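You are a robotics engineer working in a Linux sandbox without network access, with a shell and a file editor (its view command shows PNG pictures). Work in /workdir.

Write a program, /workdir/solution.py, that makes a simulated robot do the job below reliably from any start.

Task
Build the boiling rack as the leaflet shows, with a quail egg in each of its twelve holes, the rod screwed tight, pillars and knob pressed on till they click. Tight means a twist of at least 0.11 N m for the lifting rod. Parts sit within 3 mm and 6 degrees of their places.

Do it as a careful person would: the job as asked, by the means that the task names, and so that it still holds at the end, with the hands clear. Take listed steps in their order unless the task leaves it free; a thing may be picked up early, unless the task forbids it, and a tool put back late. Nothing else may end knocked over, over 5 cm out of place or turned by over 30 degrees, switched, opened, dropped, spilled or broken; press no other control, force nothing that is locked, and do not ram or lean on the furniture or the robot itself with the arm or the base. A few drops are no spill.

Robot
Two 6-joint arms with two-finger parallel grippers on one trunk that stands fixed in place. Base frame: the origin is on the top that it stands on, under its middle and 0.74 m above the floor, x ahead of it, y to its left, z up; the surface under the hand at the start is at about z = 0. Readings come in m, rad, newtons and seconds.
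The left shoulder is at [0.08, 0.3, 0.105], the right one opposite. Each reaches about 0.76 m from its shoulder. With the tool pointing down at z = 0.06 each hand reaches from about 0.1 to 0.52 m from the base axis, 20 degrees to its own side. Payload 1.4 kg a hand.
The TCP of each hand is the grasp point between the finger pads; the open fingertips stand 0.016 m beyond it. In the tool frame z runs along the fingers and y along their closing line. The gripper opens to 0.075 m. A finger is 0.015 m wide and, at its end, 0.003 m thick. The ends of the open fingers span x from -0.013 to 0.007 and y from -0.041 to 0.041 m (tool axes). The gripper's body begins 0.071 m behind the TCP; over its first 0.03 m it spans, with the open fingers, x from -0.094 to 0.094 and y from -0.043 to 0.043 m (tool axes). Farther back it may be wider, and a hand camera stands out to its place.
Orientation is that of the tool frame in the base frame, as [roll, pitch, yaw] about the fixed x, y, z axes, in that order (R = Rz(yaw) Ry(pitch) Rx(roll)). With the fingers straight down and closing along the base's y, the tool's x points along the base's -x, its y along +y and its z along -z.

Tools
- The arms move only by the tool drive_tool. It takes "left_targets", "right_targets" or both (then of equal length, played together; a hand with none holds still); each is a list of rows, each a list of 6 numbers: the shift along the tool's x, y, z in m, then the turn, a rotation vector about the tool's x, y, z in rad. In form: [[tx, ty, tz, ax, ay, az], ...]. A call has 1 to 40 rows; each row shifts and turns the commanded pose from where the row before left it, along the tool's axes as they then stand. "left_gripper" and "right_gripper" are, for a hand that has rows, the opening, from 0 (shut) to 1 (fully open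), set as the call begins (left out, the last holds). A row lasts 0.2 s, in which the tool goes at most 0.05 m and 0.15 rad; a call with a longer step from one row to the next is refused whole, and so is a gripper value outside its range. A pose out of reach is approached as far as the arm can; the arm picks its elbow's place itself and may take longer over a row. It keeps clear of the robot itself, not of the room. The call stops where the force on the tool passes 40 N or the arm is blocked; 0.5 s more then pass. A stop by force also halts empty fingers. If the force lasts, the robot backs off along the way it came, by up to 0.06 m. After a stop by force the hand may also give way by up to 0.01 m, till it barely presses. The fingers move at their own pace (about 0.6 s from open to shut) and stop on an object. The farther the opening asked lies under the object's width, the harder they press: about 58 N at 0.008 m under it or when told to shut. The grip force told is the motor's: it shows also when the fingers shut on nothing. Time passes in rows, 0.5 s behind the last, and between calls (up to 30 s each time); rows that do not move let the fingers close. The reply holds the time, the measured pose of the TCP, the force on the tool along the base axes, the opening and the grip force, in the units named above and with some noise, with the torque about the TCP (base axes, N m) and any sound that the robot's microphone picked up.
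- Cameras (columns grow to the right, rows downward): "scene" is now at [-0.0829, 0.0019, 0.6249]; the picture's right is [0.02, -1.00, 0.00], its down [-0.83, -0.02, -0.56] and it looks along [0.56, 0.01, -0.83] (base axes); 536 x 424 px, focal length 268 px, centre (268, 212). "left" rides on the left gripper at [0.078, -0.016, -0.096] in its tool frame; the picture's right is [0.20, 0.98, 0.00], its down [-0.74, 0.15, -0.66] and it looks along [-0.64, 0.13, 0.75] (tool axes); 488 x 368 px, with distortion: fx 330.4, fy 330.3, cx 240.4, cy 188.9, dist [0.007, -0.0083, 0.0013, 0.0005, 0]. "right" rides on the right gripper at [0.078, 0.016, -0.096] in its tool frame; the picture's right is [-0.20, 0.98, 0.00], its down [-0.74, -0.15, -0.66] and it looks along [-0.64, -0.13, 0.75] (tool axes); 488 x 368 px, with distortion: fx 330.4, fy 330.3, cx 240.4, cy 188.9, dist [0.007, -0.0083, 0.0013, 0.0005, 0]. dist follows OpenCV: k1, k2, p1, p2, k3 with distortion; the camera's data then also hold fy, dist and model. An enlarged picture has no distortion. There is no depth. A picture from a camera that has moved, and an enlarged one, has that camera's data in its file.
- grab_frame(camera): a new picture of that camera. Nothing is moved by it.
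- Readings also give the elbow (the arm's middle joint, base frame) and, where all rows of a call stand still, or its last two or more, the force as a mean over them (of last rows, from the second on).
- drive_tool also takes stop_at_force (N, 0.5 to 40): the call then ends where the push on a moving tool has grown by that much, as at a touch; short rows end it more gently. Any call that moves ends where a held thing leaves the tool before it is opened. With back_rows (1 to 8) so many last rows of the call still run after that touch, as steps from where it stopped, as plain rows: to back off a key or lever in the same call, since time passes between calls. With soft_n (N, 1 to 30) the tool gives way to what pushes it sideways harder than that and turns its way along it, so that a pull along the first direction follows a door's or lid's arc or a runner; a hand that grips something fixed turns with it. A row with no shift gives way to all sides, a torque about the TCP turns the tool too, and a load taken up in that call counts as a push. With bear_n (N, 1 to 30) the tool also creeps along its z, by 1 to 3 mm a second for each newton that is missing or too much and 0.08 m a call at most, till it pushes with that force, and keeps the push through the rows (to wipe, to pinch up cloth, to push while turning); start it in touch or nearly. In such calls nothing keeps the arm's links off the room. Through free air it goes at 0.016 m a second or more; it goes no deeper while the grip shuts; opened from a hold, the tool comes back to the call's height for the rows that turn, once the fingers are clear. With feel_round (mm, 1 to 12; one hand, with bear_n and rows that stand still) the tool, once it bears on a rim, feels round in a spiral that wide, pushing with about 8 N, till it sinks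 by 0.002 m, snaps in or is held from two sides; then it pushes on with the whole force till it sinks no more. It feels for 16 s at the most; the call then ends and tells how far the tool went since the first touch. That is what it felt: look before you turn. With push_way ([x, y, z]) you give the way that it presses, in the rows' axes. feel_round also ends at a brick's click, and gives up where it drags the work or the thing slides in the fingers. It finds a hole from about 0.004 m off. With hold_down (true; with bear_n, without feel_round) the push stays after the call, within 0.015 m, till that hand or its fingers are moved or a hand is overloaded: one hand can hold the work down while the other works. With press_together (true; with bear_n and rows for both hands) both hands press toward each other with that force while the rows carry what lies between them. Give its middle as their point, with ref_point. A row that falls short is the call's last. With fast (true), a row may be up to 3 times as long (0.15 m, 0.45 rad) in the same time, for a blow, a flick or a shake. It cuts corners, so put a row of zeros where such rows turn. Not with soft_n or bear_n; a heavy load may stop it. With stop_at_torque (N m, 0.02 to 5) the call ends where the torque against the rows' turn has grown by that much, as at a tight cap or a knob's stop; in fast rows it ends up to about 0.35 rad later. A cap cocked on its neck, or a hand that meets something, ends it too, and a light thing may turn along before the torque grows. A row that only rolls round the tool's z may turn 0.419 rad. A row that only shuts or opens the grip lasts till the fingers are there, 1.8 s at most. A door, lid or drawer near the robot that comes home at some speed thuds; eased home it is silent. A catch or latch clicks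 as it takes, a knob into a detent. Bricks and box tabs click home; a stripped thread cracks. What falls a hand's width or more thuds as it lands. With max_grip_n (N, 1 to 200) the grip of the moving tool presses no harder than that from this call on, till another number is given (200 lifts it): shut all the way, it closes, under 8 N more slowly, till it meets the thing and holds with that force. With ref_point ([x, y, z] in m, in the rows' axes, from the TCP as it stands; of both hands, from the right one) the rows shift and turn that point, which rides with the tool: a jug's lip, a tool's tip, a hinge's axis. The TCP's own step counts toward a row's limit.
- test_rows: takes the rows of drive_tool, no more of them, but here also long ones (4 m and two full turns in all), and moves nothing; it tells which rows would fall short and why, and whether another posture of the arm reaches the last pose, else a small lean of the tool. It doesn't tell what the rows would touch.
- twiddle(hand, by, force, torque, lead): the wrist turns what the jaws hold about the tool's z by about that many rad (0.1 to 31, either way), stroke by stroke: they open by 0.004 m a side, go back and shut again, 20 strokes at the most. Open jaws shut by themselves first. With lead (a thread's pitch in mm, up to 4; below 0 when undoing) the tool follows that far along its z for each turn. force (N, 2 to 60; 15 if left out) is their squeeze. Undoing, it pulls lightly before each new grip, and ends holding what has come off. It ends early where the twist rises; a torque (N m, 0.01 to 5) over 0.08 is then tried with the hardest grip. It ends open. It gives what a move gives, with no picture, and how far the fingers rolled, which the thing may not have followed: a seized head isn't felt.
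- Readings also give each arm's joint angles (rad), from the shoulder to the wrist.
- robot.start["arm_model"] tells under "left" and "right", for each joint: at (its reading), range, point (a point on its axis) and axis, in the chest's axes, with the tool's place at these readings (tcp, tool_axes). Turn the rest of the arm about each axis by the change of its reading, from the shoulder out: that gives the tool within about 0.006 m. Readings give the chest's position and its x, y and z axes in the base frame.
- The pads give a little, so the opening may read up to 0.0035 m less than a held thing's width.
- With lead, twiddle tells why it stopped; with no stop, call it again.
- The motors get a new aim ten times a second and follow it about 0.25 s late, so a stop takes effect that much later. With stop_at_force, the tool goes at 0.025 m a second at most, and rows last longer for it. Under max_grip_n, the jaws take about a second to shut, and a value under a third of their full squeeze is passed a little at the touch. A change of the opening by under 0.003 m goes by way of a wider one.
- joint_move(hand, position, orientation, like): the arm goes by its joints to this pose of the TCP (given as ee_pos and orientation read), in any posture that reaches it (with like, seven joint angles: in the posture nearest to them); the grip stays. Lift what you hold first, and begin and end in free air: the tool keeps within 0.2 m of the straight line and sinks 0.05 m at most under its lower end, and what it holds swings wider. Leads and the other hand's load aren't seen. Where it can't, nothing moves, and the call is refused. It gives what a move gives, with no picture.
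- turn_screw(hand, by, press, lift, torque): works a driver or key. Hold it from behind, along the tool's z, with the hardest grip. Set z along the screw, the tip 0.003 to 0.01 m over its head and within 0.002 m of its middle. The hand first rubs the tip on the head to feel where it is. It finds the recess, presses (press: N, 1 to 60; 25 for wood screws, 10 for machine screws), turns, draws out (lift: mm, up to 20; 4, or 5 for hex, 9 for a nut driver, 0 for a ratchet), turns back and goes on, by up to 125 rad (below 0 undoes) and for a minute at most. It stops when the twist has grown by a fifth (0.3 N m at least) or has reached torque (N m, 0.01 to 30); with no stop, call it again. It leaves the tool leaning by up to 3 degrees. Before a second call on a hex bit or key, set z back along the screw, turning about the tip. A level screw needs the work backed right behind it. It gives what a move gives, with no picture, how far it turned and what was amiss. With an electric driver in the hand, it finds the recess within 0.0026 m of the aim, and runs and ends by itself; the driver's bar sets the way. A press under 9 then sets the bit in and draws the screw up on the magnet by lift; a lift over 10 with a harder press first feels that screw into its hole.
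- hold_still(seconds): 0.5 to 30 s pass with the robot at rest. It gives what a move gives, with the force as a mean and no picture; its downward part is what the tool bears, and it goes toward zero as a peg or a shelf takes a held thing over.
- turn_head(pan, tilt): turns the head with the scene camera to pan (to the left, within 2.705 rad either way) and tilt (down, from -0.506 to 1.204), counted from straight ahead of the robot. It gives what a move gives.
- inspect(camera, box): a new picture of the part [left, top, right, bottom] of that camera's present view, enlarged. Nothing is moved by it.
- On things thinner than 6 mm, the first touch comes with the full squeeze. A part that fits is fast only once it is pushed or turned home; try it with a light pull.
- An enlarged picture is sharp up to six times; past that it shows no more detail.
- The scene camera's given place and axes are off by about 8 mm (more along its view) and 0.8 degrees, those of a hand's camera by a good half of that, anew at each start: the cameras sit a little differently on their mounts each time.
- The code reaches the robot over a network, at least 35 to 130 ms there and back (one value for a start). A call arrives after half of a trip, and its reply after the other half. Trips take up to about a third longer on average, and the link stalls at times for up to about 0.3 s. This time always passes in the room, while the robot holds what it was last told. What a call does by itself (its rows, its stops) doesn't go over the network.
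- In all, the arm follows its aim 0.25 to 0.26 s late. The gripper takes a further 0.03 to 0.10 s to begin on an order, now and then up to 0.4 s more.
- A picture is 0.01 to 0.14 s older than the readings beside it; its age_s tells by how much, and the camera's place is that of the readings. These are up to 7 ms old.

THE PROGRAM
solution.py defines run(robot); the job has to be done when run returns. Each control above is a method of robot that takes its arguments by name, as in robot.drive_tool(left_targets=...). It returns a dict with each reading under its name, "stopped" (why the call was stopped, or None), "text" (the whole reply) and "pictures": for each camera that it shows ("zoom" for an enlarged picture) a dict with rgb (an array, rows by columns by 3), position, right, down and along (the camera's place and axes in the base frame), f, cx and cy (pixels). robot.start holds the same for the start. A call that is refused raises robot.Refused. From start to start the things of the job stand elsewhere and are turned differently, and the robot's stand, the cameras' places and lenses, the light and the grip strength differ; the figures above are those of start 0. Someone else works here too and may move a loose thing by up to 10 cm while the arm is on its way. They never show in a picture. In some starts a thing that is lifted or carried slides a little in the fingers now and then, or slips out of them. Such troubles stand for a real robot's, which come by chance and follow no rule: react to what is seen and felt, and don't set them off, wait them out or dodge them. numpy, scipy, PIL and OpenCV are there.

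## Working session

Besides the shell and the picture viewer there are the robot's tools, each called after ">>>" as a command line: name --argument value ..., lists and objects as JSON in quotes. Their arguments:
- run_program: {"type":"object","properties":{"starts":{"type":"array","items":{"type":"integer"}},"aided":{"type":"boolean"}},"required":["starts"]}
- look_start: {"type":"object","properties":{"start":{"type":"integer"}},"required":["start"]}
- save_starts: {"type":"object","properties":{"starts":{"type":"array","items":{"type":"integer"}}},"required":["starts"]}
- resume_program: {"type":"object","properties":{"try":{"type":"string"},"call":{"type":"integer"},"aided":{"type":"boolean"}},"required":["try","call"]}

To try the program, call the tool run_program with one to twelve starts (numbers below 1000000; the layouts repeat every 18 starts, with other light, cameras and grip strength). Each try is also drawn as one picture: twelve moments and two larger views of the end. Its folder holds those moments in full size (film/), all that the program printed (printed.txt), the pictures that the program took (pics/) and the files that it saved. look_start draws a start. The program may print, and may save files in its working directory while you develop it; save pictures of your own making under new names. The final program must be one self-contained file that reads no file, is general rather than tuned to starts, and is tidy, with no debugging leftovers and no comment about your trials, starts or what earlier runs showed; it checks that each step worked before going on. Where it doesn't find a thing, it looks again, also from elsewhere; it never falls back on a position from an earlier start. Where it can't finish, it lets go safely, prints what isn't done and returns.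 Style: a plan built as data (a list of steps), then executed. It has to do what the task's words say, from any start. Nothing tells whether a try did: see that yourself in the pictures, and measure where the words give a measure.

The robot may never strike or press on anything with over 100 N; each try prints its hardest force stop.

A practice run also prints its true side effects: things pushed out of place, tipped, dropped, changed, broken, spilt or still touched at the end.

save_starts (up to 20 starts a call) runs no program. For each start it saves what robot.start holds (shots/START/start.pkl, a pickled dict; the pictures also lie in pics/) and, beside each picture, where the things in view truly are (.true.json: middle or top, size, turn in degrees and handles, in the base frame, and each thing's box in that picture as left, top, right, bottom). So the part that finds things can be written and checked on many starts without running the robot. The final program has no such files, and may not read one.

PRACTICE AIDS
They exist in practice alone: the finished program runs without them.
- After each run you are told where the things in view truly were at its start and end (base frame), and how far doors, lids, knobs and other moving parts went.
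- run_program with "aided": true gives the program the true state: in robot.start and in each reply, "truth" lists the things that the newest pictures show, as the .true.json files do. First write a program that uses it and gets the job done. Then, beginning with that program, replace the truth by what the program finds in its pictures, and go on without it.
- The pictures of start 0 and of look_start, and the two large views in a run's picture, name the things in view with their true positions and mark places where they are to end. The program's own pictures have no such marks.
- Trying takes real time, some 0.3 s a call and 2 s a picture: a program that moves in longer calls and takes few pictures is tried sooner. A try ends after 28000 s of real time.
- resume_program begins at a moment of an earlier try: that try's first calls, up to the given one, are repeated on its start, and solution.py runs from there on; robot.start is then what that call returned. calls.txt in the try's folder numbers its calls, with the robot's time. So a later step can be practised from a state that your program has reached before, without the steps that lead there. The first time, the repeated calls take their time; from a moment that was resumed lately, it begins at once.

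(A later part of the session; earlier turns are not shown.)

```bash
cd /workdir && cat src/80* tools/logwrap.py tools/dev.py tools/mosaic.py tools/survey.py tools/truthroom.py tools/sub.py tools/embed.py
```

```text
# ---------------------------------------------------------------- the plan

def prepare(room):
    """Clears the head camera's view, surveys the table and calibrates the arms."""
    for arm in room.arms:
        if abs(arm.aim - PARKED).max() > 0.05:
            arm.drive([arm.aim + [0, -0.15, -0.05, 0, 0, 0], PARKED])
    room.level()
    room.search()
    for arm in room.arms:
        calibrate(room, arm)
    look_elsewhere(room)


def choose(room, shape, seat):
    """The next carry toward a seat. The parts of the nearer arm are kept for the seats that are far off."""
    things, goal = room.loose(shape), room.base.T @ seat
    later = [apply(room.base.T, place) for place in EGG_PLACES if room.vacant(pose(place))] if shape is EGG else []
    places = [goal[:3, 3]] + [place for place in later if norm(place - goal[:3, 3]) > 0.01]
    if not things:
        raise Trouble(f"no {shape.name} is in sight")
    stretch = np.array([[min(arm.reach(thing.middle) ** 6 + (arm.reach(place) + place[2]) ** 6 for arm in room.arms)
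                         for thing in things] for place in places])
    stretch[linear_sum_assignment(stretch)] = 0
    best = Carry(np.inf)
    for index in np.argsort(stretch[0]):
        best = min(best, plan_route(room, things[index], goal), key=lambda option: option.cost)
        if best.cost < 3.5:
            break
    if best.cost > 25:
        raise Trouble(f"no hand can take the {shape.name} to its place")
    return best


def fetch(room, shape, seat):
    """Takes a part of this shape in hand, so that it can be set in this seat. Returns the arm."""
    for _ in range(5):
        way = choose(room, shape, seat)
        pick(room, way.arm, way.thing, way.yaw, way.lean)
        if norm(way.goal - room.base.T @ seat) < 1e-6:
            return way.arm
        set_down(room, way.arm, way.goal)
    raise Trouble(f"no grip suits the {shape.name}")


def mount(room, shape, holder, places, fit):
    """Fits a part of this shape at each of the holder's places that is still vacant, the farthest first."""
    while True:
        frame = inv(room.base.T) @ room.all_of(holder)[0].T
        seats = [frame @ pose(place) for place in places if room.vacant(frame @ pose(place))]
        if not seats:
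            return
        seat = max(seats, key=lambda seat: min(arm.reach(apply(room.base.T, seat[:3, 3])) for arm in room.arms))
        arm = next((arm for arm in room.arms if arm.load), None) or fetch(room, shape, seat)
        if shape is TIER:
            room.base.T = levelled(room.fit_plate(room.base, room.base.T), BASE_TOP)
        carry(room, arm, room.base.T @ seat, GRIPS[shape].rise)
        fit(room, arm, seat)
        dbg("MOUNTED", shape.name, dbg_save(room))


def stand_clear(room):
    """Takes the hands out of the way. A hand keeps a part that it still holds."""
    for arm in room.arms:
        arm.rest()
        arm.aim = arm.joints if arm.lag < 0 else arm.aim
        if arm.load and not holds(arm):
            release(arm)
        if abs(arm.aim - PARKED).max() > 0.05:
            draw_back(arm, 0.035)
            park(room, arm)


def take_stock(room):
    """After a trouble: finds the rack and all loose parts anew."""
    stand_clear(room)
    room.refresh()
    look_elsewhere(room)


PLAN = [
    ("look the table over", prepare, ()),
    ("press the three pillars onto the base", mount, (PILLAR, BASE, PEG_PLACES, press_on)),
    ("stand six eggs in the base", mount, (EGG, BASE, EGG_SEATS, lay_egg)),
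    ("lay the upper tier on the pillars", mount, (TIER, BASE, [TIER_SEAT], lay_tier)),
    ("set the rod through the hub", mount, (ROD, BASE, [np.zeros(3)], set_rod)),
    ("screw the rod tight", screw_tight, ()),
    ("stand six eggs in the upper tier", mount, (EGG, TIER, EGG_SEATS, lay_egg)),
    ("press the knob onto the rod", mount, (KNOB, ROD, [KNOB_SEAT], press_on)),
]


def carry_out(room, words, action, arguments):
    """Does one step of the plan, and tries again as long as there is hope. Tells whether it got done."""
    troubles = []
    while troubles.count(len(room.mounted())) < 5:
        try:
            if troubles and action is not prepare:
                take_stock(room)
            action(room, *arguments)
            return True
        except (Trouble, room.robot.Refused) as trouble:
            print(f"Trouble in the step '{words}': {trouble}")
            troubles.append(len(room.mounted()))
    return False


def run(robot):
    room, todo = Room(robot), list(PLAN)
    while todo and carry_out(room, *todo[0]):
        print(f"Done: {todo.pop(0)[0]}")
        dbg("saved", dbg_save(room))
    try:
        for arm in room.arms:
            if holds(arm):
                set_down(room, arm, arm.load.taken_from)
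        stand_clear(room)
    except (Trouble, robot.Refused) as trouble:
        print(f"The hands aren't clear: {trouble}")
    for words, _, _ in todo:
        print(f"Not done: {words}")


# ---- development only
import pickle as _pickle, time as _time, traceback as _tb
np.set_printoptions(suppress=True, precision=2, linewidth=200)
class _Logged:
    def __init__(self, robot):
        self._robot, self.start, self.Refused, self.log = robot, robot.start, robot.Refused, []
        self.truth = robot.start.get("truth")
        self.log.append(("start", {}, robot.start))
    def __getattr__(self, name):
        def call(**k):
            r = getattr(self._robot, name)(**k)
            d = dict(r); d["pictures"] = {c: {a: b for a, b in p.items() if a != "rgb"} for c, p in r.get("pictures", {}).items()}
            self.log.append((name, k, d))
            self.truth = r.get("truth") or self.truth
            odd = [l for l in r["text"].split("\n") if not l.startswith(("t:", "left_", "right_", "chest", "head", "taken", "left joints allow", "right joints allow")) and "an f, cx" not in l]
            if odd: print(f"   [{len(self.log)-1} {name}]", " | ".join(odd)[:400])
            return r
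        return call
_run = run
def run(robot):
    global _R
    _R = r = _Logged(robot); t = _time.time(); c = _time.process_time()
    try:
        _run(r)
    except Exception:
        print(_tb.format_exc())
    _pickle.dump(r.log, open("log.pkl", "wb"))
    print("real", round(_time.time() - t), "cpu", round(_time.process_time() - c), "calls", len(r.log) - 1)
    print(" " * 3000)
def dbg(*a):
    print(f"  {len(_R.log)-1}:", *[round(float(x), 3) if isinstance(x, (float, np.floating)) else x for x in a])
import io as _io, base64 as _b64, zlib as _zlib
_SHAPES = {k: v for k, v in list(globals().items()) if isinstance(v, (Turned, Plate))}
_CLASSES = {k: v for k, v in list(globals().items()) if isinstance(v, type) and v.__module__ == Room.__module__}
class _P(_pickle.Pickler):
    def persistent_id(self, o):
        if isinstance(o, _Logged): return "robot"
        if isinstance(o, (Turned, Plate)): return next(k for k, v in _SHAPES.items() if v is o)
        if isinstance(o, type) and _CLASSES.get(o.__name__) is o: return o.__name__
def dbg_save(room, extra=None):
    for k in ("smooth", "blueness", "greyness", "edge_maps", "wood"): room.wide.__dict__.pop(k, None)
    for t in room.things: t.last_seen = None
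    f = _io.BytesIO(); _P(f).dump((room, extra))
    open(f"state_{len(_R.log) - 1}.bin", "wb").write(_zlib.compress(f.getvalue()))
def dbg_load(robot):
    class U(_pickle.Unpickler):
        def persistent_load(s, k): return robot if k == "robot" else globals()[k]
    room, extra = U(_io.BytesIO(_zlib.decompress(_b64.b64decode(_STATE)))).load()
    now = robot.start
    robot.start = _pickle.loads(_zlib.decompress(_b64.b64decode(_START)))
    robot.log[0] = ("start", {}, robot.start)
    for arm in room.arms:
        arm.__dict__ = {**Arm(robot, arm.name).__dict__, **arm.__dict__}
    room.__dict__ = {**Room(robot).__dict__, **room.__dict__}
    return room, extra
def dbg_truth(room, point, name=""):
    ts = [t for t in _R.truth or [] if name in t["name"]]
    if ts:
        t = min(ts, key=lambda t: norm(np.array(t["centre"]) - point))
        extra = ""
        if "fresh" in t["name"]:
            a = abs(t["tilt"] - 90) * DEG; b = np.arange(0, 40) * DEG; lean = np.hypot(a, b)
            extra = "LEAN %.0f" % (lean[np.argmin(abs(34 * np.cos(lean) + 27 * (np.sin(a) + np.sin(b)) - np.diff(t["foot_top_z"])[0] / MM))] / DEG)
        dbg("TRUTH", t["name"], t["centre"], "yaw", t["yaw"], "tilt", t.get("tilt"), t.get("foot_top_z"), extra)
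def dbg_force(arm, tag):
    dbg(tag, "F", arm.read("ft_force"), "M", arm.read("torque"), "pos", arm.T[:3, 3] / MM, "lag", between(arm.T, arm.pose_at(arm.aim)) * [1e3, 1e3, 1e3, 57.3, 57.3, 57.3], "w", arm.width / MM)
import sys,glob,pickle,os
import numpy as np, cv2
_src=''.join(open(f).read() for f in sorted(glob.glob('/workdir/src/[0-9]*.py')))
open('/tmp/sol_all.py','w').write(_src)
exec(compile(_src,'/tmp/sol_all.py','exec'))
np.set_printoptions(suppress=True,precision=3,linewidth=200)
def load(run):
    L=pickle.load(open(f'/workdir/runs/{run}/log.pkl','rb'))
    fs=[f for f in sorted(glob.glob(f'/workdir/runs/{run}/pics/*.png'),key=lambda f:int(os.path.basename(f).split('_')[0])) if not os.path.basename(f).startswith('000')]
    out=[];last=L[0][2]
    n=sum(len(l[2]['pictures']) for l in L[1:]); fs=fs[len(fs)-n:]
    for call,(name,k,r,*_) in enumerate(L[1:],1):
        if 'left_ee_pos' in r: last=r
        for c,p in r['pictures'].items():
            p=dict(p); p['file']=fs[len(out)]; p['rgb']=cv2.imread(p['file'])[:,:,::-1].copy(); p['cam']=k['camera']; p['call']=call; p['zoom']=c=='zoom'; p['read']=last; p['truth']=r.get('truth'); p['name']=os.path.basename(p['file'])[:-4]
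            out.append(p)
    return L,out
def draw(fit,size=420,pad=14):
    ims=[];i=0
    for o in fit.outlines:
        u=o.pixels(fit.T); m=fit.matched[i:i+len(u)]; i+=len(u)
        c=(u.min(0)+u.max(0))/2; h=(u.max(0)-u.min(0)).max()/2+pad; s=size/2/h
        im=cv2.warpAffine(o.view.rgb,np.array([[s,0,size/2-s*c[0]],[0,s,size/2-s*c[1]]]),(size,size),flags=cv2.INTER_CUBIC)
        for p,ok in zip((u-c)*s+size/2,m): cv2.circle(im,tuple(np.round(p*8).astype(int)),6,(0,255,0) if ok else (255,0,255),-1,cv2.LINE_AA,3)
        ims.append(im)
    return ims
def sheet(ims,cols,fn='/tmp/m.png'):
    h=max(i.shape[0] for i in ims);w=max(i.shape[1] for i in ims); W=np.zeros((h*((len(ims)+cols-1)//cols),w*cols,3),np.uint8)
    for k,im in enumerate(ims): W[k//cols*h:k//cols*h+im.shape[0],k%cols*w:k%cols*w+im.shape[1]]=im
    cv2.imwrite(fn,W[:,:,::-1])
def dbg(*a): print("  ",*[round(float(x),3) if isinstance(x,(float,np.floating)) else x for x in a])
import zlib,io
class FakeRobot:
    def __init__(s,start): s.start=start
def state(run,call=None):
    fs=sorted(glob.glob(f'/workdir/runs/{run}/**/state_*.bin',recursive=True),key=lambda f:int(f.split('_')[-1][:-4]))
    f=[f for f in fs if call is None or int(f.split('_')[-1][:-4])<=call][-1]
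    L=pickle.load(open(f'/workdir/runs/{run}/log.pkl','rb')); rb=FakeRobot(L[0][2])
    class U(pickle.Unpickler):
        def persistent_load(s,k): return rb if k=='robot' else globals()[k]
    return U(io.BytesIO(zlib.decompress(open(f,'rb').read()))).load()[0]
class Replay:
    """plays the logged replies back in order, so that the program can be rerun offline"""
    class Refused(Exception): pass
    def __init__(s,run,first=0):
        s.L,P=load(run); s.start=s.L[0][2]; s.i=first; it=iter(P)
        for name,k,r,*_ in s.L[1:]:
            for c in r['pictures']: r['pictures'][c]=next(it)
    def __getattr__(s,name):
        def call(**k):
            s.i+=1
            if s.i>=len(s.L) or s.L[s.i][0]!=name: raise SystemExit(f'replay ends at {s.i}: {name}')
            return s.L[s.i][2]
        return call
def dbg_save(*a): pass
if os.path.exists('/tmp/m.png'): os.remove('/tmp/m.png')
class Mosaic:
    """answers grab_frame / inspect of the scene camera from saved 6x tiles"""
    class Refused(Exception): pass
    def __init__(s,start):
        run=os.path.basename(glob.glob(f'/workdir/runs/01[78]_start{start}')[0])
        s.L,s.P=load(run); s.start=s.L[0][2]; s.wide=w=s.P[0]; s.n=0; s.truth=s.start['truth']
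        s.big=cv2.resize(w['rgb'],None,fx=6,fy=6,interpolation=cv2.INTER_CUBIC)
        for p in s.P[1:37]:
            k=6*w['f']/p['f']; M=np.array([[k,0,6*w['cx']-0.5-k*(p['cx']-0.5)],[0,k,6*w['cy']-0.5-k*(p['cy']-0.5)]])
            cv2.warpAffine(p['rgb'],M,s.big.shape[1::-1],s.big,cv2.INTER_CUBIC,cv2.BORDER_TRANSPARENT)
    def grab_frame(s,camera): return {'pictures':{'scene':s.wide}}
    def inspect(s,camera,box):
        s.n+=1; w=s.wide; l,t,r,b=box; l,t=max(l,0),max(t,0); r,b=min(r,536),min(b,424); k=min(536/(r-l),424/(b-t))
        im=cv2.resize(s.big[6*t:6*b,6*l:6*r],None,fx=k/6,fy=k/6,interpolation=cv2.INTER_AREA)
        if k<5: im=cv2.GaussianBlur(im,(0,0),0.5)
        return {'pictures':{'zoom':{**w,'rgb':im,'f':w['f']*k,'cx':(w['cx']-l)*k,'cy':(w['cy']-t)*k}}}
exec(open('/workdir/tools/dev.py').read()); exec(open('/workdir/tools/mosaic.py').read())
import time
np.set_printoptions(precision=0)
for s in map(int,sys.argv[1:]):
    rb=Mosaic(s); room=Room(rb); t0=time.time()
    for a in room.arms: a.reply=rb.L[2][2]; a.aim=a.joints
    print('START',s)
    room.level(); room.map_table(); room.search(room.wide); room.map_clutter()
    print('RESULT',s,'missing',[x.name for x in room.missing()],'pics',rb.n,'cpu',round(time.time()-t0))
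    for k in ("smooth", "blueness", "greyness", "edge_maps", "wood"): room.wide.__dict__.pop(k, None)
    class P(pickle.Pickler):
        def persistent_id(self,o):
            if o is rb: return 'robot'
            if isinstance(o,(Turned,Plate)): return next(k for k,v in globals().items() if v is o and k.isupper())
            if isinstance(o,type) and globals().get(o.__name__) is o and o.__module__=='__main__': return o.__name__
    P(open(f'/tmp/room{s}.pkl','wb')).dump(room)
exec(open('/workdir/tools/dev.py').read())
import json,time
def truth_room(s):
    st=pickle.load(open(f'/workdir/shots/{s}/start.pkl','rb'))
    T=json.load(open(glob.glob(f'/workdir/shots/{s}/pics/*scene*.true.json')[0]))
    T=T if isinstance(T,list) else T['things']
    room=Room(FakeRobot(st)); room.risk=lambda p:0
    for t in T:
        c=np.array(t['centre'])
        if 'base' in t['name']: room.base=Thing(BASE,pose([c[0],c[1],BASE_TOP],UP*t['yaw']*DEG)); room.things.append(room.base)
        elif 'tier' in t['name']: room.tier=Thing(TIER,pose([c[0],c[1],0.003],UP*t['yaw']*DEG)); room.things.append(room.tier)
        elif 'fresh' in t['name']: room.things.append(Thing(EGG,pose([c[0],c[1],EGG_IN_CUP])))
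    return room
def put(room,shape,seat):
    t=Thing(shape,seat); t.carrier=room.base; room.things.append(t); return t
if __name__=='__main__':
  for s in map(int,sys.argv[1:]):
    room=truth_room(s); t0=time.time()
    leans=np.array([-16,-8,0,8,16,24,32])*DEG
    print('START',s,room.base.T[:2,3],[round(a.reach(room.base.middle),3) for a in room.arms], len(room.all_of(EGG)))
    for p in PEG_PLACES: put(room,PILLAR,pose(p))
    eggs=room.all_of(EGG)
    take=np.array([[[posture_costs(room,a,e,e.T,l,LIFT).min()+3*abs(l) for l in leans] for a in room.arms] for e in eggs])
    low=np.array([[[posture_costs(room,a,eggs[0],room.base.T@pose(h-UP*8*MM),l,LIFT).min() for l in leans] for a in room.arms] for h in EGG_HOLES])
    room.tier.carrier,room.tier.local=room.base,pose(UP*49*MM); put(room,ROD,pose())
    up=np.array([[[posture_costs(room,a,eggs[0],room.base.T@pose(h+UP*41*MM),l,LIFT).min() for l in leans] for a in room.arms] for h in EGG_HOLES])
    np.set_printoptions(precision=1)
    print(' take L',take.min(2)[:,0],'\n take R',take.min(2)[:,1]); print(' low',low.min(2).T.ravel()); print(' up ',up.min(2).T.ravel())
    C=(take[:,None]+np.concatenate([low,up])[None]).reshape(len(eggs),12,-1)
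    r,c=linear_sum_assignment(np.minimum(C.min(2),99).T**2); print(' best',C.min(2).T[r,c],''.join('LR'[k//7] for k in C.argmin(2).T[r,c]),(leans[C.argmin(2).T[r,c]%7]/DEG),round(time.time()-t0))
def sub(fn,a,b,n=1):
    fn='/workdir/'+(fn if '/' in fn else 'src/'+[f for f in __import__('os').listdir('/workdir/src') if f.startswith(fn)][0])
    s=open(fn).read(); assert a in s,(fn,a); open(fn,'w').write(s.replace(a,b) if n==0 else s.replace(a,b,n))
def cut(fn,a,b,new):
    fn='/workdir/'+(fn if '/' in fn else 'src/'+[f for f in __import__('os').listdir('/workdir/src') if f.startswith(fn)][0])
    s=open(fn).read(); i=s.index(a); j=s.index(b,i+1) if b else len(s); open(fn,'w').write(s[:i]+new+s[j:])
#!/usr/bin/env python3
# embed.py RUN CALL : append the saved state of that moment to solution.py (development only)
import sys,base64,pickle,zlib,numpy as np
run,call=sys.argv[1:3]
st=pickle.load(open(f'/workdir/runs/{run}/log.pkl','rb'))[0][2]
for p in st['pictures'].values(): p['rgb']=np.zeros_like(p['rgb'])
with open('/workdir/solution.py','a') as f:
    f.write('_STATE = %r\n'%base64.b64encode(open(f'/workdir/runs/{run}/state_{call}.bin','rb').read()))
    f.write('_START = %r\n'%base64.b64encode(zlib.compress(pickle.dumps(st))))
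```

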